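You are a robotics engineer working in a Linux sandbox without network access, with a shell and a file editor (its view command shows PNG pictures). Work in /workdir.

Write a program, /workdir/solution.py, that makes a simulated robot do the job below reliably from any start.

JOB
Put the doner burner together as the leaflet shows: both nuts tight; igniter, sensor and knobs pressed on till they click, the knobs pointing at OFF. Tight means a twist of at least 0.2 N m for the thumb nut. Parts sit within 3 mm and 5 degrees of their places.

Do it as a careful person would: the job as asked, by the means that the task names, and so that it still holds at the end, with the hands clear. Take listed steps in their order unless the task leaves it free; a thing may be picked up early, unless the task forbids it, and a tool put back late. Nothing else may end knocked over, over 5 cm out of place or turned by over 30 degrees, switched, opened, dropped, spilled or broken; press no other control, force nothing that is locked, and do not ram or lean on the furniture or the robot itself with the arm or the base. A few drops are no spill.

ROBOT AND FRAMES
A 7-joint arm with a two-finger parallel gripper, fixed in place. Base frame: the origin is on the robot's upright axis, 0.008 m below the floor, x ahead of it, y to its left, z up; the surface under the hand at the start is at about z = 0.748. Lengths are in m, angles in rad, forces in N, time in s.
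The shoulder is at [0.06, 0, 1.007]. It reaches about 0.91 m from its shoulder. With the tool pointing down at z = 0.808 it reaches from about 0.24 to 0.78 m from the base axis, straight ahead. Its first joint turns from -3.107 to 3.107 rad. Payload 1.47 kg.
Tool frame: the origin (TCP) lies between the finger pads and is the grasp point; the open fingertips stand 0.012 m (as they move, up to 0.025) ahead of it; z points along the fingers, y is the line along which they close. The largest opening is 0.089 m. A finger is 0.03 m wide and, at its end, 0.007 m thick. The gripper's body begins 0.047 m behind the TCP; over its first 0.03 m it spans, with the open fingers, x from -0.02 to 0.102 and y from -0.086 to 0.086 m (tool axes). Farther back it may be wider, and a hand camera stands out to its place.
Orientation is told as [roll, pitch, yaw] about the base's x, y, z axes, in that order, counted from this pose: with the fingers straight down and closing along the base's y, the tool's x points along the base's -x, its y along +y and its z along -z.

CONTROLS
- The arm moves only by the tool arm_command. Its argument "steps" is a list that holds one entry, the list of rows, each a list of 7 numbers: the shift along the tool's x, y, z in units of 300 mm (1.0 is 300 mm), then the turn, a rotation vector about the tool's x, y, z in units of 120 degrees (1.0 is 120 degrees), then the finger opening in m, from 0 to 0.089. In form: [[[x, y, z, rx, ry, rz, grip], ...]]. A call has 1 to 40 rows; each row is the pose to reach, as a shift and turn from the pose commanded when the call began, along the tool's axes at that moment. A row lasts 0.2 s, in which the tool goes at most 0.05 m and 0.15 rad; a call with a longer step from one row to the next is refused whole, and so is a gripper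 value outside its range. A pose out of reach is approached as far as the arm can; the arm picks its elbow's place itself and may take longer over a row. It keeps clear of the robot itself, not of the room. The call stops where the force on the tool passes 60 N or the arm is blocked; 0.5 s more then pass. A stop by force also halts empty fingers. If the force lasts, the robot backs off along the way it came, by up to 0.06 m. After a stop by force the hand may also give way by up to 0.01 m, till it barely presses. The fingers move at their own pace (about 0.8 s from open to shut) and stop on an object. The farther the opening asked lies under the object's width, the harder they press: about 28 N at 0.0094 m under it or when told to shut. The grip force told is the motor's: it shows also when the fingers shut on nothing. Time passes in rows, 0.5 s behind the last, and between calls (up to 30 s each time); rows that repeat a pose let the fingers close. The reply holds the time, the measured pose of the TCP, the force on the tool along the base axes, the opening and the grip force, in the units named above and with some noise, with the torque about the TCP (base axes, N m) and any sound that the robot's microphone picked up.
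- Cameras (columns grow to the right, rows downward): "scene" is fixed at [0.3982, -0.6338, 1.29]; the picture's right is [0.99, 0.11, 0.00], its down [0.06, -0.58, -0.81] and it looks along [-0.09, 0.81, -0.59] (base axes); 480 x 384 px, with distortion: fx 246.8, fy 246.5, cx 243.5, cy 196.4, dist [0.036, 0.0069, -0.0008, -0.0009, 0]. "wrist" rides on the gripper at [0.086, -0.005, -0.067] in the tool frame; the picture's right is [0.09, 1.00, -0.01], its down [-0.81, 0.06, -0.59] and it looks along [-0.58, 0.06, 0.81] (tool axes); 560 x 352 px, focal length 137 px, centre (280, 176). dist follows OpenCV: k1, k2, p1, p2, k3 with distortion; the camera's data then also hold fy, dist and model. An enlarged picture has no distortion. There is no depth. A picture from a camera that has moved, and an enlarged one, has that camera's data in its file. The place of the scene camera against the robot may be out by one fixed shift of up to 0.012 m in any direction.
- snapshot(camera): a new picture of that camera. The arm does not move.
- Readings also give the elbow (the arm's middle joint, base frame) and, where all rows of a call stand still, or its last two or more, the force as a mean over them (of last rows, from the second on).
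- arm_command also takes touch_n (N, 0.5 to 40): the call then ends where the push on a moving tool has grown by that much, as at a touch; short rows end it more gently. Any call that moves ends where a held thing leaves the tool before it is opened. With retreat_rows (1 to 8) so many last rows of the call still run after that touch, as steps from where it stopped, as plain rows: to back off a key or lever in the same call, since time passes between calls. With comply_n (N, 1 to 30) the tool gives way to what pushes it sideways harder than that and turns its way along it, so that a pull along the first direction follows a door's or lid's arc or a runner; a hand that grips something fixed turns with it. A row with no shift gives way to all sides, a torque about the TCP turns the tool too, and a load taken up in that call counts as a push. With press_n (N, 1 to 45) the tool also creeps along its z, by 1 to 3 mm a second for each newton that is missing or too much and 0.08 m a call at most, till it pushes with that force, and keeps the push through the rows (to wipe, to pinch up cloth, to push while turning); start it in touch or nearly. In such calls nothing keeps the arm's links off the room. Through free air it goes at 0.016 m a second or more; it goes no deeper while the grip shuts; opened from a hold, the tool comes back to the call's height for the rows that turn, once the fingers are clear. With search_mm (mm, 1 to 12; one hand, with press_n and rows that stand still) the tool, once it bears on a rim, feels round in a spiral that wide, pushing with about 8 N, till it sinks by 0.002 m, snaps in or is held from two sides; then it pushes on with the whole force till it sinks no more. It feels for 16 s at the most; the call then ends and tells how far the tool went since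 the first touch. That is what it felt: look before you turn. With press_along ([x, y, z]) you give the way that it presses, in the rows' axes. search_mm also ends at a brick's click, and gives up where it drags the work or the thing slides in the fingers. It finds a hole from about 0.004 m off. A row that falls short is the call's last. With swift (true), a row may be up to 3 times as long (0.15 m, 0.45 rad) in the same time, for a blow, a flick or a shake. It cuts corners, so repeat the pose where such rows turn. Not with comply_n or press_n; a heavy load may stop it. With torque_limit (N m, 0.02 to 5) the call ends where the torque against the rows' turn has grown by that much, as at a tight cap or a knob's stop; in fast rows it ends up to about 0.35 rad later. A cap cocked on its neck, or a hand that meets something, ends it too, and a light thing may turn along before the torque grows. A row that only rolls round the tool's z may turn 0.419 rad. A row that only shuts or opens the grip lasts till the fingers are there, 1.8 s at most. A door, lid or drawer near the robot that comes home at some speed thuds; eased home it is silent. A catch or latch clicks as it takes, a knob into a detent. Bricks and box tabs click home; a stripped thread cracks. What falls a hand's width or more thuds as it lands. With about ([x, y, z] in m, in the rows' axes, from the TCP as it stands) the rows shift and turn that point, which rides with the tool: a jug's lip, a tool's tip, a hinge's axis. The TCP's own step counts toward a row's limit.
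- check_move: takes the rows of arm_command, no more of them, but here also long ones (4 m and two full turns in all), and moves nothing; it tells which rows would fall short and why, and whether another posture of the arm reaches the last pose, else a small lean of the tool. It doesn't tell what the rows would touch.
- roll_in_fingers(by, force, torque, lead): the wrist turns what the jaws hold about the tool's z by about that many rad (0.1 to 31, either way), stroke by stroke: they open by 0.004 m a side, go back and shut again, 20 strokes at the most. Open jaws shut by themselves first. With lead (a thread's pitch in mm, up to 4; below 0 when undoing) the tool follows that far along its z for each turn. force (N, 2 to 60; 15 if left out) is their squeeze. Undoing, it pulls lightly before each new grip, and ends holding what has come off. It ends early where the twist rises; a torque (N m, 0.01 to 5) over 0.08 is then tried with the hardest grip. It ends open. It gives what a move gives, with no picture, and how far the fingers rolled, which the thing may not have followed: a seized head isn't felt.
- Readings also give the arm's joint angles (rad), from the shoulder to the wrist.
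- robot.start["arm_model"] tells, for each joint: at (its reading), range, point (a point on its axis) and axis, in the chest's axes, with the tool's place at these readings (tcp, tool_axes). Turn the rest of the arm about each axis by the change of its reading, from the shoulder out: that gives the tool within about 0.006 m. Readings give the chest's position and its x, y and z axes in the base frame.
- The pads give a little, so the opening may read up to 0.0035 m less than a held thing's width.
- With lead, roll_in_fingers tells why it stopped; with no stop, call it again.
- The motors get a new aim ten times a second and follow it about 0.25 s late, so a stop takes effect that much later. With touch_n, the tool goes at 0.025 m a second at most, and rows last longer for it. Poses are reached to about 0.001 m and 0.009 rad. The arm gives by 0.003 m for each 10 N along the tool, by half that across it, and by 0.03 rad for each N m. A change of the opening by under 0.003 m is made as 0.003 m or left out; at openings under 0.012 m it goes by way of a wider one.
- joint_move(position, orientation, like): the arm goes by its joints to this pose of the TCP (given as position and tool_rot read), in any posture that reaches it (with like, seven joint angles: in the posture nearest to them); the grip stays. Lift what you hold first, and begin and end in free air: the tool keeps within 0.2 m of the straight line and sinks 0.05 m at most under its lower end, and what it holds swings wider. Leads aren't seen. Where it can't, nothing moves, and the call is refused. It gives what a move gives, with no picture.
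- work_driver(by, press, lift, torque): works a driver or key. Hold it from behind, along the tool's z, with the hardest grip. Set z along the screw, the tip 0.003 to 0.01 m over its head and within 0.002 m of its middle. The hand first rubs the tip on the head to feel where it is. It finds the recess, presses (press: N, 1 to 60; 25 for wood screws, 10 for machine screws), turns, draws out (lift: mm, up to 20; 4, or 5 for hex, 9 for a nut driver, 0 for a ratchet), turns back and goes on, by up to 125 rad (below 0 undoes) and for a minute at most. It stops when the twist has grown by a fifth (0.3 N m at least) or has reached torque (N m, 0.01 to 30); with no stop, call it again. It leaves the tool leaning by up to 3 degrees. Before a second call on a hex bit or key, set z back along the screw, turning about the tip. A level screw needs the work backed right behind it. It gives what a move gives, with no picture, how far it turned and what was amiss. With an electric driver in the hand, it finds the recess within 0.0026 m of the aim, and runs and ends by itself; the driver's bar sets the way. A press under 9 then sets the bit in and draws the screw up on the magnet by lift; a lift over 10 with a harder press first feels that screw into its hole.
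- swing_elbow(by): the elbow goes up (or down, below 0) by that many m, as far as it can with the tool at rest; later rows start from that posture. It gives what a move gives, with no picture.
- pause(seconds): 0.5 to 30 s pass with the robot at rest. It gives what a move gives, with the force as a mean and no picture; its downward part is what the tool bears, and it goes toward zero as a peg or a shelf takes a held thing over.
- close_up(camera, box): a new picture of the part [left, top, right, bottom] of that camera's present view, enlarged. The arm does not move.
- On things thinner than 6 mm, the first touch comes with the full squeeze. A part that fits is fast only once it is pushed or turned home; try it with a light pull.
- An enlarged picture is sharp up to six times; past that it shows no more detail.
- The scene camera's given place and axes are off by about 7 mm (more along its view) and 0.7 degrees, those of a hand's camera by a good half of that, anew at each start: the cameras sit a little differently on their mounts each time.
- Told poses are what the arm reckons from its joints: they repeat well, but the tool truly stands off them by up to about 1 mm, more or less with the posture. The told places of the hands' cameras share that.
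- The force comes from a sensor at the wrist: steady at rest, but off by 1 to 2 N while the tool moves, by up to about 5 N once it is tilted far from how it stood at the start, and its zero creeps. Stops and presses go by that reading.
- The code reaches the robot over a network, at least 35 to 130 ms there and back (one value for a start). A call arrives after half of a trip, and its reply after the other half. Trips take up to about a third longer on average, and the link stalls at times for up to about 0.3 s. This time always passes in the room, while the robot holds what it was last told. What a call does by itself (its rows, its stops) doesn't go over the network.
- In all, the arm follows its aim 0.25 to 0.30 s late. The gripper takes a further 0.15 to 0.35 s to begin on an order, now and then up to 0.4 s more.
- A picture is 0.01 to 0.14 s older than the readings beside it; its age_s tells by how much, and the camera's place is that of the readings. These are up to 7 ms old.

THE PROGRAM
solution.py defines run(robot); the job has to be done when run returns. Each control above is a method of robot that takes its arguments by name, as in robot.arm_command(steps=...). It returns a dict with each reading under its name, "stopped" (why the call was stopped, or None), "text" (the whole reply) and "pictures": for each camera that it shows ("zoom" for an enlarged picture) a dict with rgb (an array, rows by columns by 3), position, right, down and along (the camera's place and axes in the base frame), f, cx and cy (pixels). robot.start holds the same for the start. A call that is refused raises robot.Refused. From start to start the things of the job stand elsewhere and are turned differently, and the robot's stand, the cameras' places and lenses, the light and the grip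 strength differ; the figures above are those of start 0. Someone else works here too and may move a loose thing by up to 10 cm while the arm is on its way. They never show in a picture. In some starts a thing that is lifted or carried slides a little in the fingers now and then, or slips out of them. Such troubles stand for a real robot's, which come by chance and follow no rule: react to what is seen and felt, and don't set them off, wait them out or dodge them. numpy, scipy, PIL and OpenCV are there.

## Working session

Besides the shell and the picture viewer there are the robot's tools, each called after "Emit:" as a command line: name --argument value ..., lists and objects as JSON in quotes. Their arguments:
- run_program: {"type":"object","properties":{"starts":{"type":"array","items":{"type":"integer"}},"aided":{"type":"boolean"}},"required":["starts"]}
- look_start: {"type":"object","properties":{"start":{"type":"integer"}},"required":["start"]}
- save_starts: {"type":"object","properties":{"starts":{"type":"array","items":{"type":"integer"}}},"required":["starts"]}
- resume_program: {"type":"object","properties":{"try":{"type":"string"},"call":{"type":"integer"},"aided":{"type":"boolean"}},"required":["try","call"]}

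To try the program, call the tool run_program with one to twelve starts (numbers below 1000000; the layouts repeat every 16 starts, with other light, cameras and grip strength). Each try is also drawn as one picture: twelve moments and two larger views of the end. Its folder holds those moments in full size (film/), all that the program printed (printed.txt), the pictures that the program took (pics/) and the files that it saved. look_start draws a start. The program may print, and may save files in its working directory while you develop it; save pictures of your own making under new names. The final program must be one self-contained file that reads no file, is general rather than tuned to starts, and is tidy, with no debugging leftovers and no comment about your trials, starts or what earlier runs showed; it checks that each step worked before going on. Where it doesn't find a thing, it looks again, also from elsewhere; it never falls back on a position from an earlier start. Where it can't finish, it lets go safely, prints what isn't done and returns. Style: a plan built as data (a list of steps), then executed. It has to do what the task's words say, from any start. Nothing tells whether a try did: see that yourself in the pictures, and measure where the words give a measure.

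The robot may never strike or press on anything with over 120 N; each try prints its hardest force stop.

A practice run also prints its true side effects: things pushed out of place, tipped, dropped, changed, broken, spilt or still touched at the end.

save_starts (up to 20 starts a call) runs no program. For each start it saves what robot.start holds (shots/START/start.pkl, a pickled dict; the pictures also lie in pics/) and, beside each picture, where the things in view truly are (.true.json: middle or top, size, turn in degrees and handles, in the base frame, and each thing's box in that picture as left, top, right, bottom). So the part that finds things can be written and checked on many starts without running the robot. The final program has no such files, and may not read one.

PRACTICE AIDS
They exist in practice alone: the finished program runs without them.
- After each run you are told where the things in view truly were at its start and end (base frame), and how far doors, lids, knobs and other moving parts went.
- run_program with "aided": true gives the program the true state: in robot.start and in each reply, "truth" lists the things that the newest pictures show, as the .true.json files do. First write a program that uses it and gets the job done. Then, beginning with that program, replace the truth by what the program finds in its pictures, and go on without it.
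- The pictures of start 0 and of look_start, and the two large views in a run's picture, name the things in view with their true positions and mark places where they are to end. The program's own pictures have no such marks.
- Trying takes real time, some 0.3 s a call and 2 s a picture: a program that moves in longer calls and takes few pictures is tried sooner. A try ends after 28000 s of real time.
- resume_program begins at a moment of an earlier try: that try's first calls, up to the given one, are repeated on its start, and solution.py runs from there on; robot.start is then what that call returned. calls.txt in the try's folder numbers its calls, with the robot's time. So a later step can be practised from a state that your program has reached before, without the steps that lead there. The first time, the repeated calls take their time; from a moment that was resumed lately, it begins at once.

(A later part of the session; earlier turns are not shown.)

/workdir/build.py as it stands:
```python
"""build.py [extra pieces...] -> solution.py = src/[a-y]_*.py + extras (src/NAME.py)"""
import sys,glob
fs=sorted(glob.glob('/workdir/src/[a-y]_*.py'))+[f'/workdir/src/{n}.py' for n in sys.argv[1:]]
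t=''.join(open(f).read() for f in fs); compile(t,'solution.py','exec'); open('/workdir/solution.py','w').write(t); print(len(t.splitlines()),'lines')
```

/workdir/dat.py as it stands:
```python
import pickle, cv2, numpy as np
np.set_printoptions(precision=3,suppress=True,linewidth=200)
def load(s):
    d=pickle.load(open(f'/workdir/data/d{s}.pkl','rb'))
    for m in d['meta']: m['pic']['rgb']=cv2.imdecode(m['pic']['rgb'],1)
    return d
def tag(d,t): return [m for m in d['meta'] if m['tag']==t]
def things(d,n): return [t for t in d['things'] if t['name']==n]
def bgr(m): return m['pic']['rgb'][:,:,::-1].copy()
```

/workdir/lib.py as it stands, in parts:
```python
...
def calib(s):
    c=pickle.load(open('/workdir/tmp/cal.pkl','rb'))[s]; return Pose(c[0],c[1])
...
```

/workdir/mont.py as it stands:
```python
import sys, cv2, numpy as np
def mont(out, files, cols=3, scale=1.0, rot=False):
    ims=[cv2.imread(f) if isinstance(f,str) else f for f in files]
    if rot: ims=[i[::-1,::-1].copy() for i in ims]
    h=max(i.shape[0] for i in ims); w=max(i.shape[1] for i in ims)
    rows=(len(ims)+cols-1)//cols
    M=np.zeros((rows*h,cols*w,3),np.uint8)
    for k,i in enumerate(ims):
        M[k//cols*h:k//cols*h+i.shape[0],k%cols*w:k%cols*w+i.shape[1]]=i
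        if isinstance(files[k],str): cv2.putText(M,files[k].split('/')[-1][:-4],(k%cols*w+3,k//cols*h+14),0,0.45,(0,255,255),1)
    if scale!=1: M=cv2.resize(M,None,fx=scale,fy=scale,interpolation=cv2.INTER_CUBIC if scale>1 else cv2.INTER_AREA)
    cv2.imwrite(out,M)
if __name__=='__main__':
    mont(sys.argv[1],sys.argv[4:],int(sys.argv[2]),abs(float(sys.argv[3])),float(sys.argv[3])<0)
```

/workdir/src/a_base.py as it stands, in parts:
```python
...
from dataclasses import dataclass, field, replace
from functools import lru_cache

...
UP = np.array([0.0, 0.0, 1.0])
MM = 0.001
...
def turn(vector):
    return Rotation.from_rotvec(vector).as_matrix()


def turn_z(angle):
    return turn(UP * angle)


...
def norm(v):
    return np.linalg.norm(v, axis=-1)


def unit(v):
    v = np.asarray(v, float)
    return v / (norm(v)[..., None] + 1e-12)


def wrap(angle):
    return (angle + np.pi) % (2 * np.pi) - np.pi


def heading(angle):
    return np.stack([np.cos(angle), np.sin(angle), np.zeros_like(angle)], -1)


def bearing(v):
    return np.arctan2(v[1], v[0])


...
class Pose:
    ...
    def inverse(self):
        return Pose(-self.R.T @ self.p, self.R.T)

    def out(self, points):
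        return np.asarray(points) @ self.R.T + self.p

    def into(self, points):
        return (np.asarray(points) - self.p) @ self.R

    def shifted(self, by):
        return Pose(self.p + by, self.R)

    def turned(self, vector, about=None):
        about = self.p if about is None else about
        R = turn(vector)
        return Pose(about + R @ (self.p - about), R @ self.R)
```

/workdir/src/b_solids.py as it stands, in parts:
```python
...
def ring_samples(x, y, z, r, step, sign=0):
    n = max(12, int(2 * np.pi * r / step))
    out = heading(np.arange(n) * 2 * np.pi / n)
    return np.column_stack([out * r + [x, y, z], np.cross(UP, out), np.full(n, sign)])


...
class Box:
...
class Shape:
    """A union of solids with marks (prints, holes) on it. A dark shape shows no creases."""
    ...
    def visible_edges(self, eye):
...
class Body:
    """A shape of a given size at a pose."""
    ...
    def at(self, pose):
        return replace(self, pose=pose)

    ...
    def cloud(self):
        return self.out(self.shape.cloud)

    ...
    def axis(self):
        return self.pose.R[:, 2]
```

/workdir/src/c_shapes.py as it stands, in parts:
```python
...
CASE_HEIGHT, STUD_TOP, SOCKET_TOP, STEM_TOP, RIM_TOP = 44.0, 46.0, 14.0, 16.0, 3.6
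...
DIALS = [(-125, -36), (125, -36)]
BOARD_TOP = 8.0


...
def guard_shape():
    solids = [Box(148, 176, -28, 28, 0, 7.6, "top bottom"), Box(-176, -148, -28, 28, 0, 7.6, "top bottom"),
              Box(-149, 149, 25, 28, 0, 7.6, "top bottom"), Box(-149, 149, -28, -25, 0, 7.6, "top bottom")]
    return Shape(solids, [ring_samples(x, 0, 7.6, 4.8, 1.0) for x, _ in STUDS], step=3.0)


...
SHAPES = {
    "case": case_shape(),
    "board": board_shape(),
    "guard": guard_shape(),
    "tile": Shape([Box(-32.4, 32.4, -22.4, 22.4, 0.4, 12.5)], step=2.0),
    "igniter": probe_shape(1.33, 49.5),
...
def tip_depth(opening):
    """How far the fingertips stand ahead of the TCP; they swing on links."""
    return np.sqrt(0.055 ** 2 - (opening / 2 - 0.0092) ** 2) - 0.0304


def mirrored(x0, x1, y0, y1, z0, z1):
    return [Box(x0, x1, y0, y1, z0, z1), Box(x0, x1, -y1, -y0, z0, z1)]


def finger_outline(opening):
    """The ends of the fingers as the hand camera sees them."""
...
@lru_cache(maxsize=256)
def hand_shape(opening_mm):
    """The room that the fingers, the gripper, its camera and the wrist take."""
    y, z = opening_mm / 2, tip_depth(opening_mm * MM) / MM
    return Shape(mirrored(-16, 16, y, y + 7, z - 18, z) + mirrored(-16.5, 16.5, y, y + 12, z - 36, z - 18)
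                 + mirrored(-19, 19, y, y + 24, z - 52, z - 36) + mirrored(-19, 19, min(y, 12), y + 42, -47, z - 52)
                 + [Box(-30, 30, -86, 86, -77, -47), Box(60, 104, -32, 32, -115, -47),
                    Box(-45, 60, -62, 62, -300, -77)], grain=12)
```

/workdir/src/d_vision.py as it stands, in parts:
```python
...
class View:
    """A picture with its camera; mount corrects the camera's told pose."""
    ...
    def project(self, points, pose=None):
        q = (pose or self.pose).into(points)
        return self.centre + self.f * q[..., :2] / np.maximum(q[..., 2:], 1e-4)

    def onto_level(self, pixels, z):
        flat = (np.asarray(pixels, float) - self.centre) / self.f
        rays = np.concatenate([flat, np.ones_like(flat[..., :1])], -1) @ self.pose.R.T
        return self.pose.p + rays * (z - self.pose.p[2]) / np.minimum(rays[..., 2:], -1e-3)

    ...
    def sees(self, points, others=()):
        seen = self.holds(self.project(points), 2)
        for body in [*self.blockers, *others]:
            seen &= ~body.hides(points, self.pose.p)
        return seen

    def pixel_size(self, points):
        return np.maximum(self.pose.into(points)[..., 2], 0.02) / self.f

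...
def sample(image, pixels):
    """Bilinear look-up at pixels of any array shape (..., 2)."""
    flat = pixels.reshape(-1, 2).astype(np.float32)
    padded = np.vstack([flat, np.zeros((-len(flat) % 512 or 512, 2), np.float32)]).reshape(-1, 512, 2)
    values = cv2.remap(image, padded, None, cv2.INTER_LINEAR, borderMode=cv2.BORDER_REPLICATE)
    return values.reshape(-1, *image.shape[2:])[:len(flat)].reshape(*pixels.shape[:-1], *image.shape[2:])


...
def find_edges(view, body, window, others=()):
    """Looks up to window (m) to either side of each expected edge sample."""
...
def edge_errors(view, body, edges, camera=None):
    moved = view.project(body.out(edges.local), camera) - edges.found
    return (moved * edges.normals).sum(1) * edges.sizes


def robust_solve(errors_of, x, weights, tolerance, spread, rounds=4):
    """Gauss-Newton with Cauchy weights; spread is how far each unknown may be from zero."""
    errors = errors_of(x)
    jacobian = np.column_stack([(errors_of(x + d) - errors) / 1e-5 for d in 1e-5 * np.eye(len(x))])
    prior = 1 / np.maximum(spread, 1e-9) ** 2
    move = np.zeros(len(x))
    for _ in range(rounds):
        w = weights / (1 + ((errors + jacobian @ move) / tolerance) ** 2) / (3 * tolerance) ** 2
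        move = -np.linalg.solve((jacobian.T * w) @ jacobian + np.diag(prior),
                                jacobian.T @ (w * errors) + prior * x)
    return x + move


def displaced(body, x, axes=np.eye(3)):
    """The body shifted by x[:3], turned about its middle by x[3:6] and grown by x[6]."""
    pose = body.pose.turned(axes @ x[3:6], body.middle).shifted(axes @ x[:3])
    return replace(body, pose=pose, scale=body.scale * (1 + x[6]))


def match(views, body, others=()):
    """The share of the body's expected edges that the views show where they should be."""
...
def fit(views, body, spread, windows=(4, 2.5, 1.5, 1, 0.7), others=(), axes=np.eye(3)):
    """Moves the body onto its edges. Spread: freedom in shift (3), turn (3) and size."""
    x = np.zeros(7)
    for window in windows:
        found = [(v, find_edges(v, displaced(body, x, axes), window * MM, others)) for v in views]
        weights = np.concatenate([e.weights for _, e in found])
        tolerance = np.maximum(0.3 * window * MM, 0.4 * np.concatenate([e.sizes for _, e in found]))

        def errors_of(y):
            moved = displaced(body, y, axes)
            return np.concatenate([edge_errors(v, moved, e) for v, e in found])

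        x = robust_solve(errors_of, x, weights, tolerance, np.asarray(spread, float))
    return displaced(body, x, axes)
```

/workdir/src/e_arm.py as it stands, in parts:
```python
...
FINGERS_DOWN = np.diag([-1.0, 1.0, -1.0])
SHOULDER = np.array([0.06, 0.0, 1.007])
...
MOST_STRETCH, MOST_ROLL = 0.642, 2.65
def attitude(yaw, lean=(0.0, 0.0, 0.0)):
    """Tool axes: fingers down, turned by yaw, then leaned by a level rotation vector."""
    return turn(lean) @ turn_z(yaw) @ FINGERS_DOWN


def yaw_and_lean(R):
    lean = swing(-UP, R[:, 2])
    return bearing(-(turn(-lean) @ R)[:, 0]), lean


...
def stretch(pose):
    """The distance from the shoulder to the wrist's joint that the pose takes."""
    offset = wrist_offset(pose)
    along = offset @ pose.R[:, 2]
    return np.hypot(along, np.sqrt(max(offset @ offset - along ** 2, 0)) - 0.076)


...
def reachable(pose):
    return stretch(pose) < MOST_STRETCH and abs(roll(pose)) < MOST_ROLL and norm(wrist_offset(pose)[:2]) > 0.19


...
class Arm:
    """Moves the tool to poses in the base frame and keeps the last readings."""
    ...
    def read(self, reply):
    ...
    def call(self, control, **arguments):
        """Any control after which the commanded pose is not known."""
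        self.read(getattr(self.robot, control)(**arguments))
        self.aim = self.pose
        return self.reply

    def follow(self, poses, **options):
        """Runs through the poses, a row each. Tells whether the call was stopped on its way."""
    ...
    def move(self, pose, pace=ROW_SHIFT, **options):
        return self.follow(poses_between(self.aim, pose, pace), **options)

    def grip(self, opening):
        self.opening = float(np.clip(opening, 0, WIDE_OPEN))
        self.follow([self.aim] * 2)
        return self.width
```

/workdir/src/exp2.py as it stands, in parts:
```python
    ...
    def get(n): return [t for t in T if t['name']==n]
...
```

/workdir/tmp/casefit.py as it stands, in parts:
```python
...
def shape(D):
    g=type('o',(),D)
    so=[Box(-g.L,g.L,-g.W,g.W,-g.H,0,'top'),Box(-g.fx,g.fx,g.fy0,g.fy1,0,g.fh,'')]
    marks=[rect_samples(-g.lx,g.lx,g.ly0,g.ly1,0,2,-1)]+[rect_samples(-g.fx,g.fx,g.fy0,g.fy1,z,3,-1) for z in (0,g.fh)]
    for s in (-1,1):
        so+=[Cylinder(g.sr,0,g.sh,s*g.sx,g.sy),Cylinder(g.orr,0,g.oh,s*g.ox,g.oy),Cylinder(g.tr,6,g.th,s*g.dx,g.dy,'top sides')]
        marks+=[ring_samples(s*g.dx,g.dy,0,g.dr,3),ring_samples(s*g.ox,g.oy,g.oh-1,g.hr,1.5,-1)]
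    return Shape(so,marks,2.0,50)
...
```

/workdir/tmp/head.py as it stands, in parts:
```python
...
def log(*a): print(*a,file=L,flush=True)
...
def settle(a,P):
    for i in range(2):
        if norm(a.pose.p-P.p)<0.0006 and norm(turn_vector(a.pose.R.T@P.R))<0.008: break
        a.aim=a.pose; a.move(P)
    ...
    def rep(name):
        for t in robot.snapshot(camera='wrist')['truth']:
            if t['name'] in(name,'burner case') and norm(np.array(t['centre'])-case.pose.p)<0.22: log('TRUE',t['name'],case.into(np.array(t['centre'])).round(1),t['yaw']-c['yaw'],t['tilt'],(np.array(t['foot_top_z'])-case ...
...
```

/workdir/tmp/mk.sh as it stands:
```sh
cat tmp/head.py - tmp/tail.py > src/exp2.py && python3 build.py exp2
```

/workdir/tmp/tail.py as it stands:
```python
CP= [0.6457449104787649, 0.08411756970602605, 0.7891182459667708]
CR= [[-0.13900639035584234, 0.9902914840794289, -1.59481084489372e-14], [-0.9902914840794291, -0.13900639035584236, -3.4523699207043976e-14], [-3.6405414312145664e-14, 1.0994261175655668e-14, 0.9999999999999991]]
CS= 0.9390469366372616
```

```bash
cd /workdir
cat >> tmp/head.py <<'EOF'
    def relax():
        a.follow([a.aim]*10,press_n=1,comply_n=1); a.aim=a.pose
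EOF
sh tmp/mk.sh <<'EOF'
    VERB=True; h=0.0285; a.opening=0.04
    for tq in (0.22,0.22,0.26,0.3,0.35):
        r=a.call('roll_in_fingers',by=16 if tq<0.25 else 3,lead=1.25,torque=tq); rep('thumb nut')
    log([k for k in r])
    P=Pose(np.r_[a.pose.p[:2],case.out((0,0,30.4+3))[2]+tip_depth(0.027)],attitude(yc+1.0))
    a.move(P); settle(a,P); a.grip(0)
    for k in range(8):
        a.follow([a.aim.turned(-UP*0.03)]*4)
    rep('thumb nut')
    for lim in (0.2,0.25,0.3,0.4):
        a.grip(0.04); a.grip(0)
        y=yaw_and_lean(a.pose.R)[0]
        a.follow([a.aim.turned(-UP*0.015*k) for k in range(1,25)],torque_limit=lim); log('turned',yaw_and_lean(a.pose.R)[0]-y)
    a.grip(0.04); a.grip(0); y=yaw_and_lean(a.pose.R)[0]
    for k in range(6):
        a.follow([a.aim.turned(UP*0.03)]*4)
    rep('thumb nut')
EOF
```

```text
675 lines
```

Emit:
resume_program --try "009_start0" --call 217 --aided true

```text
start 0: the program ran to its end; ended at 954 s after 45 calls; force stops 0; side effects: st nut1 is still touched; picture: runs/012_start0/film.png
truly, at the start (base frame, m): burner case middle [0.644, 0.073, 0.79], turned -98.0 degrees; burner tile middle [0.332, 0.197, 0.754], turned 71.0 degrees; burner tile middle [0.359, 0.438, 0.754], turned -8.0 degrees; burner tile middle [0.586, 0.398, 0.754], turned -162.0 degrees; burner tile middle [0.519, 0.446, 0.754], turned 31.0 degrees; burner guard middle [0.483, 0.131, 0.766], turned -83.0 degrees; spacer middle [0.496, -0.077, 0.758], turned -118.0 degrees; spacer middle [0.779, 0.026, 0.758], turned 4.0 degrees; thumb nut middle [0.748, -0.321, 0.754], turned 58.0 degrees; gas knob middle [0.54, -0.276, 0.769], turned -105.0 degrees; spark igniter middle [0.623, -0.317, 0.779], turned -154.0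 degrees; thumb nut middle [0.405, -0.324, 0.754], turned -178.0 degrees; gas knob middle [0.576, -0.343, 0.769], turned -19.0 degrees; flame sensor middle [0.641, -0.277, 0.779], turned -18.0 degrees; guard rest middle [0.467, 0.154, 0.755], turned -66.0 degrees
truly, at the end (base frame, m): burner case middle [0.643, 0.073, 0.79], turned -98.0 degrees; burner tile middle [0.683, 0.113, 0.796], turned 82.0 degrees; burner tile middle [0.359, 0.438, 0.754], turned -8.0 degrees; burner tile middle [0.586, 0.398, 0.754], turned -162.0 degrees; burner tile middle [0.519, 0.446, 0.754], turned 31.0 degrees; burner guard middle [0.678, 0.08, 0.814], turned -98.0 degrees; spacer middle [0.656, -0.073, 0.8], turned -49.0 degrees; thumb nut middle [0.748, -0.321, 0.754], turned 58.0 degrees; gas knob middle [0.627, 0.206, 0.809], turned -97.0 degrees; spark igniter middle [0.644, 0.151, 0.815], turned 138.0 degrees; thumb nut middle [0.657, -0.073, 0.825], turned -125.0 degrees; gas knob middle [0.595, -0.029, 0.809], turned -100.0 degrees; flame sensor middle [0.626, 0.02, 0.815], turned -86.0 degrees; parts board middle [0.585, -0.248, 0.758], turned -71.0 degrees; guard rest middle [0.467, 0.154, 0.755], turned -66.0 degrees; burner leaflet middle [0.882, 0.184, 0.883], turned -79.0 degrees
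```

```bash
cd /workdir && ./ll
```

```text
/workdir/runs/012_start0
 t721.5 [ 0.657 -0.0727 0.8523] F [ 0.4 -0.2 0. ] T [ 0.04 0.04 -0.01] w 0.0388 0.0 taken
 t790.1 [ 0.6573 -0.0724 0.8497] F [ 0.42 -0.53 -0.25] T [ 0.02 0.03 -0.01] w 0.0392 0.1 fingers rolled: 14.399 strokes: 7 stopped: the twist at the wrist rose to the torque asked for
TRUE thumb nut [164. 35.1 38.2] -23.0 0 [30.3852 44.0619]
 t802.1 [ 0.6573 -0.0729 0.8496] F [ 0.21 -0.15 -0.1 ] T [ 0.03 0.03 -0.01] w 0.0392 0.0 fingers rolled: 0.017 strokes: 2 stopped: the twist at the wrist rose to the torque asked for
TRUE thumb nut [164. 35.1 38.2] -23.0 0 [30.3852 44.0619]
 t826.4 [ 0.6574 -0.0733 0.8491] F [ 0.36 -0.17 0.08] T [ 0.01 0.03 -0.01] w 0.0392 0.0 fingers rolled: 1.972 strokes: 4 stopped: the twist at the wrist rose to the torque asked for
TRUE thumb nut [164. 35.1 38.2] -24.0 0 [30.3852 44.0619]
 t865.3 [ 0.6573 -0.072 0.8491] F [ 0.44 -0.28 -0.45] T [ 0.03 0.05 -0.01] w 0.0392 0.0 fingers rolled: 3.002 strokes: 6
TRUE thumb nut [164. 35.1 38.2] -25.0 0 [30.3852 44.0619]
 t890.7 [ 0.6569 -0.0732 0.8485] F [ 0.33 -0.41 -0.44] T [ 0.06 0.05 -0.01] w 0.0392 0.0 fingers rolled: 3.002 strokes: 3
TRUE thumb nut [164. 35.1 38.2] -26.0 0 [30.3852 44.0619]
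['stopped', 'text', 'time_s', 'position', 'tool_rot', 'ft_force', 'mean force', 'ft_torque', 'grip_width', 'gripper_force', 'joint angles', 'elbow', 'chest position', 'chest axes', 'fingers rolled', 'strokes', 'truth', 'pictures']
 t896.1 [ 0.6568 -0.0724 0.8448] F [ 0.5 -0.1 -0.3] T [ 0.02 0.05 -0.01] w 0.0392 0.2
 t896.9 [ 0.6575 -0.0744 0.8452] F [ 0.4 -0.6 -0.6] T [ 0.09 0.04 -0.02] w 0.0392 0.1
 t897.7 [ 0.6559 -0.0731 0.8447] F [ 0.2 -0.5 0. ] T [ 0.07 0.02 -0.01] w 0.0392 0.1
 t899.3 [ 0.656 -0.0734 0.8449] F [ 0.52 -0.68 0.17] T [ 0.03 -0.12 -0.06] w 0.0264 27.7
 t900.8 [ 0.6562 -0.0731 0.8449] F [ 1.2 -1.3 0.23] T [ 0.01 0.02 -0.07] w 0.026 28.0
 t902.2 [ 0.6563 -0.0731 0.8448] F [ 0.65 -0.43 0.02] T [ 0.14 0.13 -0.07] w 0.026 27.5
 t903.6 [ 0.6562 -0.0731 0.8448] F [-0.12 -0.56 -0.13] T [ 0.13 0.11 -0.07] w 0.026 28.1
 t905.0 [ 0.6564 -0.0729 0.8448] F [ 0.46 -0.55 -0.15] T [0.12 0.09 0.08] w 0.0256 27.8
 t906.5 [ 0.6565 -0.0731 0.8447] F [ 0.86 -0.48 -0.15] T [0.07 0.1 0.16] w 0.0256 27.5
 t907.9 [ 0.6565 -0.073 0.8447] F [ 0.74 -0.4 -0.06] T [0.15 0.06 0.1 ] w 0.026 27.6
 t909.3 [ 0.6565 -0.073 0.8447] F [ 0.58 -0.29 -0.31] T [0.14 0.06 0.14] w 0.026 27.6
 t910.7 [ 0.6565 -0.073 0.8447] F [ 0.48 -0.39 -0.13] T [0. 0. 0.26] w 0.026 27.8
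TRUE thumb nut [164. 35.1 38.2] -27.0 0 [30.3852 44.0619]
 t912.2 [ 0.6565 -0.073 0.8446] F [ 0.31 -0.38 -0.19] T [ 0.07 0.03 -0.01] w 0.04 0.1
 t913.9 [ 0.6565 -0.073 0.8447] F [ 0.21 -0.44 -0.16] T [0.12 0.05 0. ] w 0.026 27.9
 t914.9 [ 0.6566 -0.073 0.8447] F [ 0.3 -0.5 -0.3] T [ 0.05 0.03 -0.01] w 0.026 28.3 stopped in row 3: the torque grew by the amount asked
turned -0.004998999989083153
 t916.3 [ 0.6565 -0.073 0.8446] F [ 0.39 -0.61 -0.42] T [ 0.11 0.05 -0.01] w 0.04 0.1
 t918.0 [ 0.6565 -0.073 0.8446] F [ 0.36 -0.61 -0.34] T [0.21 0.11 0.06] w 0.026 27.8
 t924.6 [ 0.6567 -0.0729 0.8439] F [ 2.2 -0.6 -2.3] T [ 0.08 0.1 -0.09] w 0.026 27.9
turned -0.3599929999690832
 t926.8 [ 0.6569 -0.0728 0.8449] F [ 0.45 -0.42 -1.18] T [ 0.06 0.03 -0.01] w 0.04 0.0
 t928.2 [ 0.6568 -0.0728 0.8449] F [ 0.43 -0.24 0.04] T [0.08 0.05 0. ] w 0.026 27.7
 t932.6 [ 0.657 -0.0728 0.8449] F [ 0.4 -0.3 -0.2] T [ 0.16 0.03 -0.02] w 0.026 28.1 stopped in row 11: the torque grew by the amount asked
turned -0.1419979999811667
 t934.0 [ 0.657 -0.0728 0.8449] F [ 0.38 -0.3 -0.19] T [ 0.05 0.05 -0.01] w 0.04 0.0
 t935.4 [ 0.657 -0.0728 0.8449] F [ 0.35 -0.32 -0.14] T [-0.03 0.03 -0.03] w 0.026 28.1
 t941.6 [ 0.6573 -0.0729 0.8447] F [-0.1 0.1 -0.1] T [-0.04 0. 0.02] w 0.0264 28.2
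turned 5.921992999969083
 t943.0 [ 0.6573 -0.0729 0.8448] F [ 0.07 -0.29 -0.27] T [ 0.07 0.01 -0.01] w 0.04 0.0
 t944.5 [ 0.6573 -0.0729 0.8448] F [ 0.13 -0.36 -0.27] T [ 0.17 0. -0.03] w 0.0264 27.6
 t945.9 [ 0.6574 -0.0728 0.8448] F [ 0.36 -0.19 -0.39] T [ 0.07 -0.01 -0.06] w 0.0264 28.1
 t947.3 [ 0.6574 -0.0728 0.8447] F [ 0.26 -0.33 -0.53] T [ 0.08 -0.01 -0.11] w 0.0264 27.7
 t948.7 [ 0.6574 -0.0728 0.8446] F [ 0.4 -0.67 -0.48] T [ 0.04 0.07 -0.12] w 0.0264 27.8
 t950.1 [ 0.6574 -0.0728 0.8445] F [ 0.39 -0.45 -0.16] T [ 0.01 0.05 -0.14] w 0.0264 28.1
 t951.6 [ 0.6572 -0.0727 0.8442] F [ 0. -0.41 -0.32] T [ 0.14 -0.04 -0.11] w 0.0264 28.0
 t953.8 [ 0.6571 -0.0726 0.844 ] F [ 0.99 -0.18 -0.68] T [ 0.09 0.03 -0.14] w 0.0264 27.4
TRUE thumb nut [164. 35.1 38.2] -27.0 0 [30.3852 44.0619]
```

```bash
cd /workdir
cat > src/f_search.py <<'EOF'


# ---------------------------------------------------------------- searching pictures for things

@dataclass(frozen=True)
class Looks:
    """What a kind looks like. Tones are brightness, warmth and greenness against the table's."""
    low: tuple
    high: tuple
    swatches: np.ndarray    # points of the shape that have such a tone
    cell: float             # the grain of the search
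    period: float           # the turn about its axis after which it looks the same; 0 if it is round


def patch(xs, ys, zs):
    return np.stack(np.meshgrid(xs, ys, zs), -1).reshape(-1, 3)


PROBE_SWATCHES = patch([-2, 2], [-2, 2], [18, 24, 30])
LOOKS = {
    "case": Looks((-3, -1, -1), (-0.15, 1, 1), np.vstack([patch(range(-125, 126, 50), [25, 45], 0),
                                                          patch(range(-45, 46, 10), [-62, -34], 0)]), 0.004, 2 * np.pi),
    "board": Looks((-0.5, 0.4, -0.3), (0.7, 1.1, 0.3), patch(range(-100, 101, 50), [-60, 0, 60], 8), 0.004, 2 * np.pi),
    "guard": Looks((-0.6, 0.05, -0.2), (2, 0.5, 0.2), patch([-168, -156, 156, 168], [-18, 18], 8), 0.003, np.pi),
    "tile": Looks((-0.1, 0.05, -0.2), (2, 0.7, 0.2), patch([-24, -8, 8, 24], [-14, 0, 14], 6), 0.002, np.pi),
    "igniter": Looks((-0.3, 0.05, -0.2), (2, 0.5, 0.15), PROBE_SWATCHES, 0.001, 0),
    "sensor": Looks((-1.4, 0.55, -0.5), (0.3, 2.5, 0.08), PROBE_SWATCHES, 0.001, 0),
    "spacer": Looks((-3, -0.3, -0.3), (-0.5, 0.6, 0.3), patch([-4, 4], [-4, 4], [8, 14]), 0.001, 0),
    "nut": Looks((-1.0, 0.15, -0.05), (2, 2.5, 0.7), ring_samples(0, 0, 11, 9, 5)[:, :3], 0.001, 0),
    "knob": Looks((-3, 0.0, -0.3), (0.1, 0.5, 0.3), ring_samples(0, 0, 8, 13, 7)[:, :3], 0.0015, 2 * np.pi),
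}


def tones(view, blur):
    red, green, blue = np.moveaxis(np.log(cv2.GaussianBlur(view.rgb, (0, 0), blur) + 10), -1, 0)
    bright = (red + green + blue) / 3
    return np.dstack([bright - np.median(bright), red - blue, green - (red + blue) / 2])


class Sheet:
    """Views laid flat onto the level z, as a grid of tones."""

    def __init__(self, views, z, cell):
        corners = np.vstack([v.onto_level(patch([0, v.width], [0, v.height], 0)[:, :2], z) for v in views])
        low, high = np.clip([corners.min(0), corners.max(0)], [0.0, -1.0, 0], [1.1, 1.0, 2])
        axes = [np.arange(low[i], high[i] + 2 * cell, cell) for i in (0, 1)]
        self.points = np.stack(np.meshgrid(*axes, z, indexing="ij"), -1)[:, :, 0]
        self.z, self.cell = z, cell
        self.tones, self.eyes = np.zeros(self.points.shape, np.float32), np.zeros(self.points.shape)
        off_centre = np.full(self.points.shape[:2], np.inf)
        for view in views:
            pixels = view.project(self.points)
            offset = np.abs(pixels / [view.width, view.height] - 0.5).max(-1)
            better = (offset < off_centre) & (offset < 0.5)
            better[better] = view.sees(self.points[better])
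            if better.any():
                blur = 0.4 * cell / np.median(view.pixel_size(self.points[better]))
                self.tones[better] = sample(tones(view, blur), pixels[better])
                self.eyes[better], off_centre[better] = view.pose.p, offset[better]
        self.seen = np.isfinite(off_centre)

    @cached_property
    def grain(self):
        """The way that edges run, as complex numbers of twice their angle, up to 1 in size."""
        dx, dy = (ndimage.gaussian_filter(self.tones, (0.6, 0.6, 0), order) for order in ((1, 0, 0), (0, 1, 0)))
        way = ndimage.gaussian_filter(((dy - 1j * dx) ** 2).sum(-1), 0.7)
        size = ndimage.gaussian_filter((dx ** 2 + dy ** 2).sum(-1), 0.7)
        return (way / (size + 0.03 ** 2) * ndimage.binary_erosion(self.seen, iterations=3)).astype(np.complex64)

    def likeness(self, looks, table_tone):
        tone = self.tones - table_tone
        outside = np.maximum(np.maximum(looks.low - tone, tone - looks.high), 0) / [0.15, 0.05, 0.05]
        return (np.exp(-(outside ** 2).sum(-1)) * self.seen).astype(np.float32)

    def shadow(self, points, eye):
        """Where the points appear on the sheet."""
        return eye + (points - eye) * (self.z - eye[2]) / (points[..., 2:] - eye[2])

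    def best_place(self, body, eye, spots, likeness):
        """Tries the body's middle at each of the spots (cell numbers). Gives the best score and body."""
        samples = body.shape.visible_edges(body.into(eye))
        samples = samples[::len(samples) // 130 + 1]
        middle = self.shadow(body.middle, eye)

        def cells(local):
            steps = np.round((self.shadow(body.out(local), eye) - middle) / self.cell).astype(int)
            return spots[:, None] + steps[:, 0] * self.seen.shape[1] + steps[:, 1]

        ends = [self.shadow(body.out(samples[:, :3] + t * samples[:, 3:6]), eye) for t in (0, 0.1)]
        way = (unit(ends[1] - ends[0]) @ [1, -1j, 0]).astype(np.complex64) ** 2
        score = (self.grain.take(cells(samples[:, :3]), mode="clip") @ way).real / len(way)
        score *= likeness.take(cells(LOOKS[body.kind].swatches), mode="clip").mean(1)
        shift = self.points.reshape(-1, 3)[spots[score.argmax()]] - middle
        return score.max(), body.at(body.pose.shifted(shift * (eye[2] - body.middle[2]) / (eye[2] - self.z)))


def resting(kind, scale, R, foot):
    """A body with these axes whose middle is over the point foot and which rests on its level."""
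    body = Body(kind, SHAPES[kind], Pose(R=R), scale)
    return body.at(Pose(foot - [*body.middle[:2], body.cloud[:, 2].min()], R))


def yaws_to_try(kind, period):
    step = 1.5 * LOOKS[kind].cell / (SHAPES[kind].radius * MM)
    return np.linspace(0, period, int(period / step) + 1, endpoint=False)


def best_of(scored):
    return max(scored, key=lambda pair: pair[0], default=(0.0, None))


def find_large(kind, views, table_z, table_tone, scales):
    """The best place for one of the large flat things, and how well it matches there."""
    looks = LOOKS[kind]
    sheet = Sheet(views, resting(kind, 1, np.eye(3), UP * table_z).out(looks.swatches[0])[2], looks.cell)
    likeness = sheet.likeness(looks, table_tone)
    busy = ndimage.uniform_filter(np.abs(sheet.grain), 9) > 0.25
    spots = np.flatnonzero((busy | (likeness > 0.5)) & (norm((sheet.points - SHOULDER)[..., :2]) < 0.85))
    guesses = [sheet.best_place(resting(kind, scale, turn_z(yaw), UP * table_z), 10 * UP, spots, likeness)
               for scale in scales for yaw in yaws_to_try(kind, looks.period)]
    return sorted(guesses, key=lambda pair: -pair[0])
EOF
sed -i 's/from functools import lru_cache/from functools import cached_property, lru_cache/' src/a_base.py
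cat > tmp/t1.py <<'EOF'
import sys; sys.path.insert(0,'/workdir')
from lib import *
for s in [0,1,2,3,4,6,8,9,13,14]:
    d=load(s); c=things(d,'burner case')[0]; sc=c['size'][0]/0.384; z=c['foot_top_z'][0]
    V=[]
    for m in tag(d,'survey2'):
        r=m['read']; T=Pose(np.array(r['position']),Rotation.from_euler('xyz',r['tool_rot']).as_matrix()@np.diag([-1.,1,-1]))
        V.append(View(m['pic'],Pose(),[Body('h',Shape(hand_shape(89).solids[:9],grain=50),T)]))
    S=Sheet(V,0.74,0.004); k=S.seen&(norm(S.points[...,:2]-[0.55,0])<0.35); tt=np.median(S.tones[k],0)*[0,1,1]
    for kind,nm,zz,scs in(('case','burner case',0.74,(1,)),('guard','burner guard',z+0.014,(sc,)),('board','parts board',z,(sc,))):
        t0=time.time(); G=find_large(kind,V,zz,tt,scs); t=things(d,nm)[0]; b=G[0][1]
        oth=[g[0] for g in G if norm(g[1].middle-b.middle)>0.03 or abs(wrap(bearing(g[1].pose.R[:,0])-bearing(b.pose.R[:,0])))>0.2]
        print(s,kind,'%.1fs %.2f next %.2f'%(time.time()-t0,G[0][0],oth[0]),((b.middle-t['centre'])*1000).round()[:2],round(np.degrees(wrap(bearing(b.pose.R[:,0])-np.radians(t['yaw'])))),'%.2f'%sc)
        for v in V: v.pose=v.told*calib(s)
EOF
python3 tmp/t1.py
```

```text
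0 case 5.9s 0.59 next 0.34 [ 1. -1.] 0 0.95
0 guard 4.5s 0.70 next 0.67 [-1.  3.] 179 0.95
0 board 3.2s 0.59 next 0.58 [-3.  0.] -2 0.95
1 case 3.5s 0.57 next 0.32 [ -2. -17.] 1 0.94
1 guard 3.0s 0.71 next 0.69 [-3.  1.] -180 0.94
1 board 1.7s 0.66 next 0.64 [-0. -3.] -3 0.94
2 case 4.0s 0.48 next 0.41 [-7.  1.] -2 1.07
2 guard 3.4s 0.71 next 0.58 [ 1. -4.] -1 1.07
2 board 2.3s 0.58 next 0.55 [ 2. -1.] 1 1.07
3 case 3.6s 0.74 next 0.36 [-0. -2.] -1 1.01
3 guard 2.7s 0.74 next 0.69 [ 1. -0.] 0 1.01
3 board 1.8s 0.65 next 0.61 [-0. -4.] 1 1.01
4 case 4.3s 0.67 next 0.43 [5. 5.] 0 1.01
4 guard 3.4s 0.77 next 0.74 [-1. -2.] 0 1.01
4 board 2.6s 0.61 next 0.58 [-0. -4.] -1 1.01
6 case 3.6s 0.60 next 0.35 [ 3. 10.] 1 1.04
6 guard 2.7s 0.75 next 0.75 [243.  37.] 12 1.04
6 board 2.1s 0.59 next 0.55 [ 1. -1.] 0 1.04
8 case 4.4s 0.62 next 0.38 [ 2. -2.] -1 0.96
8 guard 3.4s 0.76 next 0.74 [245. -35.] -157 0.96
8 board 1.9s 0.63 next 0.61 [ 3. -3.] 0 0.96
9 case 4.6s 0.63 next 0.34 [3. 2.] -1 0.99
9 guard 3.7s 0.75 next 0.63 [-0.  1.] 1 0.99
9 board 2.2s 0.68 next 0.61 [-1.  2.] 1 0.99
13 case 3.3s 0.66 next 0.37 [2. 7.] 2 1.03
13 guard 2.9s 0.75 next 0.73 [189.   5.] -177 1.03
13 board 1.8s 0.73 next 0.67 [ 0. -3.] 1 1.03
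14 case 3.3s 0.74 next 0.33 [-2. -1.] 0 1.01
14 guard 2.9s 0.72 next 0.67 [-2.  0.] 0 1.01
14 board 1.9s 0.70 next 0.67 [-1.  2.] 2 1.01
```

```bash
cd /workdir && python3 - <<'EOF'
import sys
from lib import *
out=[]
for s in (0,3,13,2,9,8):
    d=load(s); t=things(d,'guard rest')[0]; print(s,t['size'],things(d,'burner case')[0]['size'][0]/0.384,things(d,'burner leaflet')[:1])
    m=tag(d,'burner guard')[0]; v=View(m['pic'],calib(s))
    P=Pose(np.r_[t['centre'][:2],t['foot_top_z'][1]],turn_z(np.radians(t['yaw'])))
    X,Y=np.meshgrid(np.arange(-0.15,0.15,0.0005),np.arange(0.075,-0.075,-0.0005))
    im=sample(v.rgb,v.project(P.out(np.stack([X,Y,0*X],-1))))[:,:,::-1].astype('u1').copy()
    im[::20,::20]=(0,255,0); a,b=np.array(t['size'][:2])*1000; cv2.rectangle(im,(int(300-a),int(150-b)),(int(300+a),int(150+b)),(0,0,255)); out.append(im)
mont('tmp/m.png',out,2)
EOF
```

```text
0 [0.225, 0.073, 0.015] 0.9505208333333333 []
3 [0.214, 0.07, 0.015] 1.0052083333333333 [{'name': 'burner leaflet', 'centre': [0.87, -0.003, 0.878], 'size': [0.411, 0.188, 0.26], 'yaw': -88.0, 'tilt': 0, 'foot_top_z': [0.748, 1.008]}]
13 [0.209, 0.068, 0.015] 1.0260416666666667 []
2 [0.209, 0.068, 0.014] 1.0651041666666665 []
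9 [0.239, 0.078, 0.014] 0.9921875 []
8 [0.207, 0.067, 0.013] 0.9635416666666666 []
```

View /workdir/tmp/m.png

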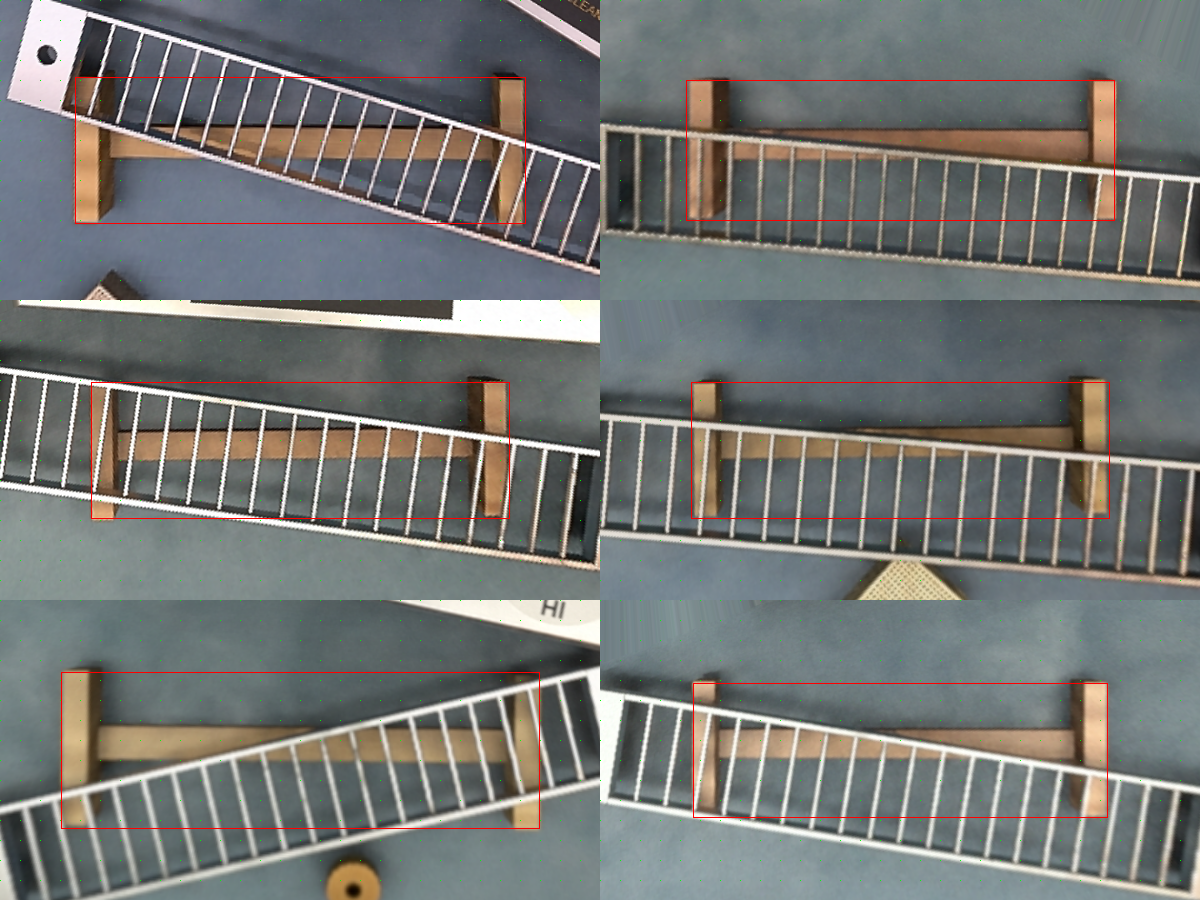

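```bash
cd /workdir && python3 - <<'EOF'
import re
t=open('src/c_shapes.py').read()
t=t.replace('''BOARD_TOP = 8.0
''','''BOARD_TOP, REST_TOP = 8.0, 14.0
''')
t=t.replace('''    "guard": guard_shape(),
''','''    "rest": Shape([Box(99, 111, -36, 36, 0, REST_TOP, "top"), Box(-111, -99, -36, 36, 0, REST_TOP, "top"),
                   Box(-100, 100, -7, 7, 0, 4, "top")], step=3.0),
    "guard": guard_shape(),
''')
t=t.replace('''def hand_shape(opening_mm):
    """The room that the fingers, the gripper, its camera and the wrist take."""
    y, z = opening_mm / 2, tip_depth(opening_mm * MM) / MM
    return Shape(mirrored(-16, 16, y, y + 7, z - 18, z) + mirrored(-16.5, 16.5, y, y + 12, z - 36, z - 18)
                 + mirrored(-19, 19, y, y + 24, z - 52, z - 36) + mirrored(-19, 19, min(y, 12), y + 42, -47, z - 52)
                 + [Box(-30, 30, -86, 86, -77, -47), Box(60, 104, -32, 32, -115, -47),
                    Box(-45, 60, -62, 62, -300, -77)], grain=12)
''','''def hand_shape(opening_mm, whole):
    """The room that the fingers and the gripper take; whole: with the camera and the wrist."""
    y, z = opening_mm / 2, tip_depth(opening_mm * MM) / MM
    solids = (mirrored(-16, 16, y, y + 7, z - 18, z) + mirrored(-16.5, 16.5, y, y + 12, z - 36, z - 18)
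              + mirrored(-19, 19, y, y + 24, z - 52, z - 36) + mirrored(-19, 19, min(y, 12), y + 42, -47, z - 52)
              + [Box(-30, 30, -86, 86, -77, -47)])
    if whole:
        solids += [Box(30, 104, -32, 32, -115, -47), Box(-45, 60, -62, 62, -300, -77)]
    return Shape(solids, grain=300)


def hand(tool, opening, whole=True):
    return Body("hand", hand_shape(round(opening / MM), whole), tool)
''')
open('src/c_shapes.py','w').write(t)
t=open('src/f_search.py').read()
t=t[:t.index('def find_large')]
t=t.replace('''    "guard": Looks(''','''    "rest": Looks((-0.8, 0.35, -0.3), (0.9, 1.2, 0.3), patch([-105, 105], range(-30, 31, 10), 14), 0.003, np.pi),
    "guard": Looks(''')
t+='''def level_fit(views, body, others=(), size=0.0):
    """Fits a roughly placed body that stays on its level; it may grow or shrink by about size."""
    looks = LOOKS[body.kind]
    turns = looks.period > 0 or abs(body.axis[2]) < 0.9
    windows = np.geomspace(1 + 2 * looks.cell / MM, 1, 6)
    return fit(views, body, [0.02, 0.02, 0, 0, 0, 0.3 * turns, size], windows, others)


def find_large(kind, views, level, table_tone, scales, allowed):
    """The best place on a level for one of the large flat things, with its score."""
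    looks = LOOKS[kind]
    sheet = Sheet(views, resting(kind, 1, np.eye(3), UP * level).out(looks.swatches[0])[2], looks.cell)
    likeness = sheet.likeness(looks, table_tone)
    busy = ndimage.uniform_filter(np.abs(sheet.grain), 9) > 0.25
    spots = np.flatnonzero((busy | (likeness > 0.5)) & allowed(sheet.points))
    return best_of(sheet.best_place(resting(kind, scale, turn_z(yaw), UP * level), 100 * UP, spots, likeness)
                   for scale in scales for yaw in yaws_to_try(kind, looks.period) if len(spots))


def find_leaflet(sheet, table_tone, case):
    """The room that the leaflet takes: it leans back from the front edge of the pale patch behind the case."""
    pale = sheet.likeness(LOOKS["guard"], table_tone) > 0.5
    pale &= (case.into(sheet.points)[..., 1] > 88) & (norm(sheet.points - case.middle) < 0.5)
    labels, count = ndimage.label(ndimage.binary_opening(ndimage.binary_closing(pale, iterations=2), iterations=5))
    points = sheet.points[labels == np.bincount(labels.ravel(), minlength=2)[1:].argmax() + 1]
    if len(points) * sheet.cell ** 2 < 0.01:
        return None
    fronts = []
    for yaw in np.arange(-0.7, 0.7, 0.02):
        R = case.pose.R @ turn_z(yaw)
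        local = points @ R
        front = local[local[:, 1] < np.percentile(local[:, 1], 0.5) + 0.02]
        fronts.append((len(front), (R, front.min(0), front.max(0))))
    R, low, high = best_of(fronts)[1]
    shape = Shape([Box(-15, (high[0] - low[0]) / MM + 15, 0, 350, -12, 0)], grain=12)
    return Body("leaflet", shape, Pose(R @ low, R @ turn([1.0, 0, 0])))
'''
open('src/f_search.py','w').write(t)
EOF
cat > src/g_eye.py <<'EOF'


# ---------------------------------------------------------------- the hand camera

SIGHT = unit([-0.21, 0.0, 1.0])     # in tool axes: the middle of what the camera sees beside the fingers


def outward(point, angle):
    """The rotation vector that leans the fingers away from the robot."""
    return np.cross(heading(bearing(point - SHOULDER)), UP) * angle


class Eye:
    def __init__(self, arm):
        self.arm = arm
        self.whole = View(arm.robot.snapshot(camera="wrist")["pictures"]["wrist"])
        self.seat = arm.pose.inverse() * self.whole.told
        self.mount = Pose()

    def viewpoints(self, target, distance, side=0.0, leans=np.arange(0, 0.95, 0.1)):
        """Reachable tool poses that show the target; side turns the hand round it."""
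        yaw = bearing(target - SHOULDER) - np.pi + side
        axes = [attitude(yaw, outward(target, lean)) for lean in leans]
        poses = [Pose(target - R @ (self.seat.p + distance * SIGHT), R) for R in axes]
        return [pose for pose in poses if reachable(pose) and stretch(pose) < MOST_STRETCH - 0.01]

    def close_up(self, target, width, height=None):
        """An enlarged picture that covers so many m round the target."""
        whole, arm = self.whole, self.arm
        whole.pose = arm.pose * self.seat * self.mount
        full = np.array([whole.width, whole.height])
        share = np.clip((np.array([width, height or width]) / whole.pixel_size(target) / full).max(), 1 / 6, 0.9)
        half = full * share / 2
        middle = np.clip(whole.project(target), half, full - half)
        box = np.round([*(middle - half), *(middle + half)]).astype(int).tolist()
        picture = arm.robot.close_up(camera="wrist", box=box)["pictures"]["zoom"]
        return View(picture, self.mount, [hand(arm.pose, arm.width, whole=False)])

    def finger_view(self):
        arm = self.arm
        view = self.close_up(arm.pose.out([0, 0, 0.012]), 0.12, 0.06)
        view.blockers = []
        return view, Body("fingers", finger_outline(arm.width), arm.pose)

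    def calibrate(self, case, views, finger_views):
        """Fits the camera's mount together with the case's pose and size. Gives the case."""
        x = np.zeros(13)
        spread = np.array([0.05, 0.05, 0.05, 0, 0, 0.2, 0.1] + [0.004] * 3 + [0.01] * 3)

        def mount(y):
            return Pose(y[7:10], turn(y[10:]))

        for window in (14, 12, 10, 8, 6, 5, 4, 3, 2, 2, 1.5, 1, 1):
            pairs = [(view, None) for view in views] + (finger_views if window <= 2 else [])
            found = []
            for view, fingers in pairs:
                view.pose = view.told * mount(x)
                found.append(find_edges(view, fingers or displaced(case, x), window * MM))

            def errors_of(y):
                return np.concatenate([edge_errors(view, fingers or displaced(case, y), edges, view.told * mount(y))
                                       for (view, fingers), edges in zip(pairs, found)])

            x = robust_solve(errors_of, x, found, window * MM, spread)
        self.mount = mount(x)
        return displaced(case, x)
EOF
python3 - <<'EOF'
t=open('/workdir/src/d_vision.py').read()
t=t.replace('''def robust_solve(errors_of, x, weights, tolerance, spread, rounds=4):
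    """Gauss-Newton with Cauchy weights; spread is how far each unknown may be from zero."""
''','''def robust_solve(errors_of, x, found, window, spread, rounds=4):
    """A Gauss-Newton step with Cauchy weights; spread is how far each unknown may be from zero."""
    weights = np.concatenate([edges.weights for edges in found])
    tolerance = np.maximum(0.3 * window, 0.4 * np.concatenate([edges.sizes for edges in found]))
''')
t=t.replace('''        found = [(v, find_edges(v, displaced(body, x, axes), window * MM, others)) for v in views]
        weights = np.concatenate([e.weights for _, e in found])
        tolerance = np.maximum(0.3 * window * MM, 0.4 * np.concatenate([e.sizes for _, e in found]))
''','''        found = [find_edges(view, displaced(body, x, axes), window * MM, others) for view in views]
''')
t=t.replace("edge_errors(v, moved, e) for v, e in found]","edge_errors(view, moved, edges) for view, edges in zip(views, found)]")
t=t.replace("robust_solve(errors_of, x, weights, tolerance, np","robust_solve(errors_of, x, found, window * MM, np")
open('/workdir/src/d_vision.py','w').write(t)
EOF
cat > src/dbg.py <<'EOF'


# ---- development only
import pickle, time
np.set_printoptions(precision=4,suppress=True,linewidth=200)
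_L=open('log.txt','w')
def log(*a): print(*a,file=_L,flush=True)
_SKIP=('time_s','position','tool_rot','ft_force','ft_torque','grip_width','gripper_force','joint angles','elbow','joints allow','chest','mean force','taken')
_read=Arm.read
def _rd(s,r):
    import sys
    _read(s,r); ex=[l.split('; the commanded')[0].replace('the force on the tool changed by as much as was asked','TOUCH') for l in r['text'].split('\n') if not l.startswith(_SKIP)]
    f=sys._getframe(1); st=[]
    while f and f.f_code.co_name!='run':
        if f.f_code.co_name not in('follow','w','call','move'): st.append(f.f_code.co_name)
        f=f.f_back
    y,l=yaw_and_lean(s.pose.R); q=r['joint angles']
    log('  t%.1f'%r['time_s'],'<'.join(st[:2]),s.pose.p,'y%.2f l%.2f q3 %.2f q7 %.2f'%(y,norm(l),q[2],q[6]),'F',s.force.round(1),'T',s.torque,'w%.1f %.0f'%(s.width*1000,r['gripper_force']),*ex)
    return r
Arm.read=_rd
VIEWS=[]; TRUTH={}
_cu=Eye.close_up
def _close(s,*a,**k):
    import sys
    v=_cu(s,*a,**k); v.n=len(VIEWS)
    VIEWS.append(1)
    with open('views.pkl','ab') as f: pickle.dump(dict(n=v.n,by=sys._getframe(1).f_code.co_name,t=s.arm.reply['time_s'],png=cv2.imencode('.png',v.rgb.astype('u1'))[1],f=v.f,c=v.centre+0.5,p=v.told.p,R=v.told.R,mount=(s.mount.p,s.mount.R),tool=(s.arm.pose.p,s.arm.pose.R),w=s.arm.width,truth=TRUTH.get('last')),f)
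    return v
Eye.close_up=_close
class Spy:
    def __init__(s,r): s._r=r
    def __getattr__(s,n):
        f=getattr(s._r,n)
        if n not in('close_up','snapshot'): return f
        def w(**k):
            r=f(**k); TRUTH['last']=r.get('truth'); return r
        return w
EOF
cat > src/exp3.py <<'EOF'
def survey(arm,eye):
    V=[]
    for k,(r,n,span) in enumerate([(0.33,4,1.25),(0.55,5,1.2),(0.77,5,1.0)]):
        for az in np.linspace(span,-span,n)*(-1)**k:
            t=SHOULDER*[1,1,0]+r*heading(az)+UP*0.74
            arm.move(eye.viewpoints(t,0.4)[0]); V.append(eye.close_up(t,0.49,0.3))
    return V
def leaflet(arm,eye,lf):
    t=lf.middle; arm.move(eye.viewpoints(t,0.42,0,[1.1])[0]); eye.close_up(t,0.4)
def run(robot):
    robot=Spy(robot); arm=Arm(robot); eye=Eye(arm)
    P=Pose(np.array([0.42,0.2,1.08]),attitude(0.5-np.pi))
    arm.call('joint_move',position=P.p.tolist(),orientation=Rotation.from_matrix(P.R@FINGERS_DOWN).as_euler('xyz').tolist(),like=[0.5,-0.2,0,1.9,0,1.2,0])
    V=survey(arm,eye)
    S=Sheet(V,0.74,0.004); k=S.seen&(norm(S.points[...,:2]-[0.55,0])<0.35); tt=np.median(S.tones[k],0)*[0,1,1]
    sc,case=find_large('case',V,0.74,tt,(1,),lambda p:norm((p-SHOULDER)[...,:2])<0.85)
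    W=[];FV=[]
    for side,dist,lean,g in [(0,0.32,0,0.089),(-1.2,0.21,0,0.075),(-2.4,0.21,0,0.05),(0,0.21,0.45,0.03),(1.2,0.21,0,0.04),(2.4,0.21,0,0.06),(0,0.17,0,0.089)]:
        arm.opening=g; arm.move(eye.viewpoints(case.pose.p,dist,side,np.arange(lean,0.9,0.1))[0]); W.append(eye.close_up(case.pose.p,0.44,0.2)); FV.append(eye.finger_view())
    case=eye.calibrate(case,W,FV)
    log('case',sc,case.middle,case.scale,match(W,case),eye.mount.p,[round(match([v],b),2) for v,b in FV])
    for v in V: v.pose=v.told*eye.mount
    z=case.out([0,0,-CASE_HEIGHT])[2]
    lf=find_leaflet(Sheet(V,z,0.004),tt,case)
    if lf: leaflet(arm,eye,lf)
    pickle.dump((case.pose.p,case.pose.R,case.scale,eye.mount.p,eye.mount.R,tt),open('case.pkl','wb'))
EOF
python3 build.py dbg exp3
```

```text
885 lines
```

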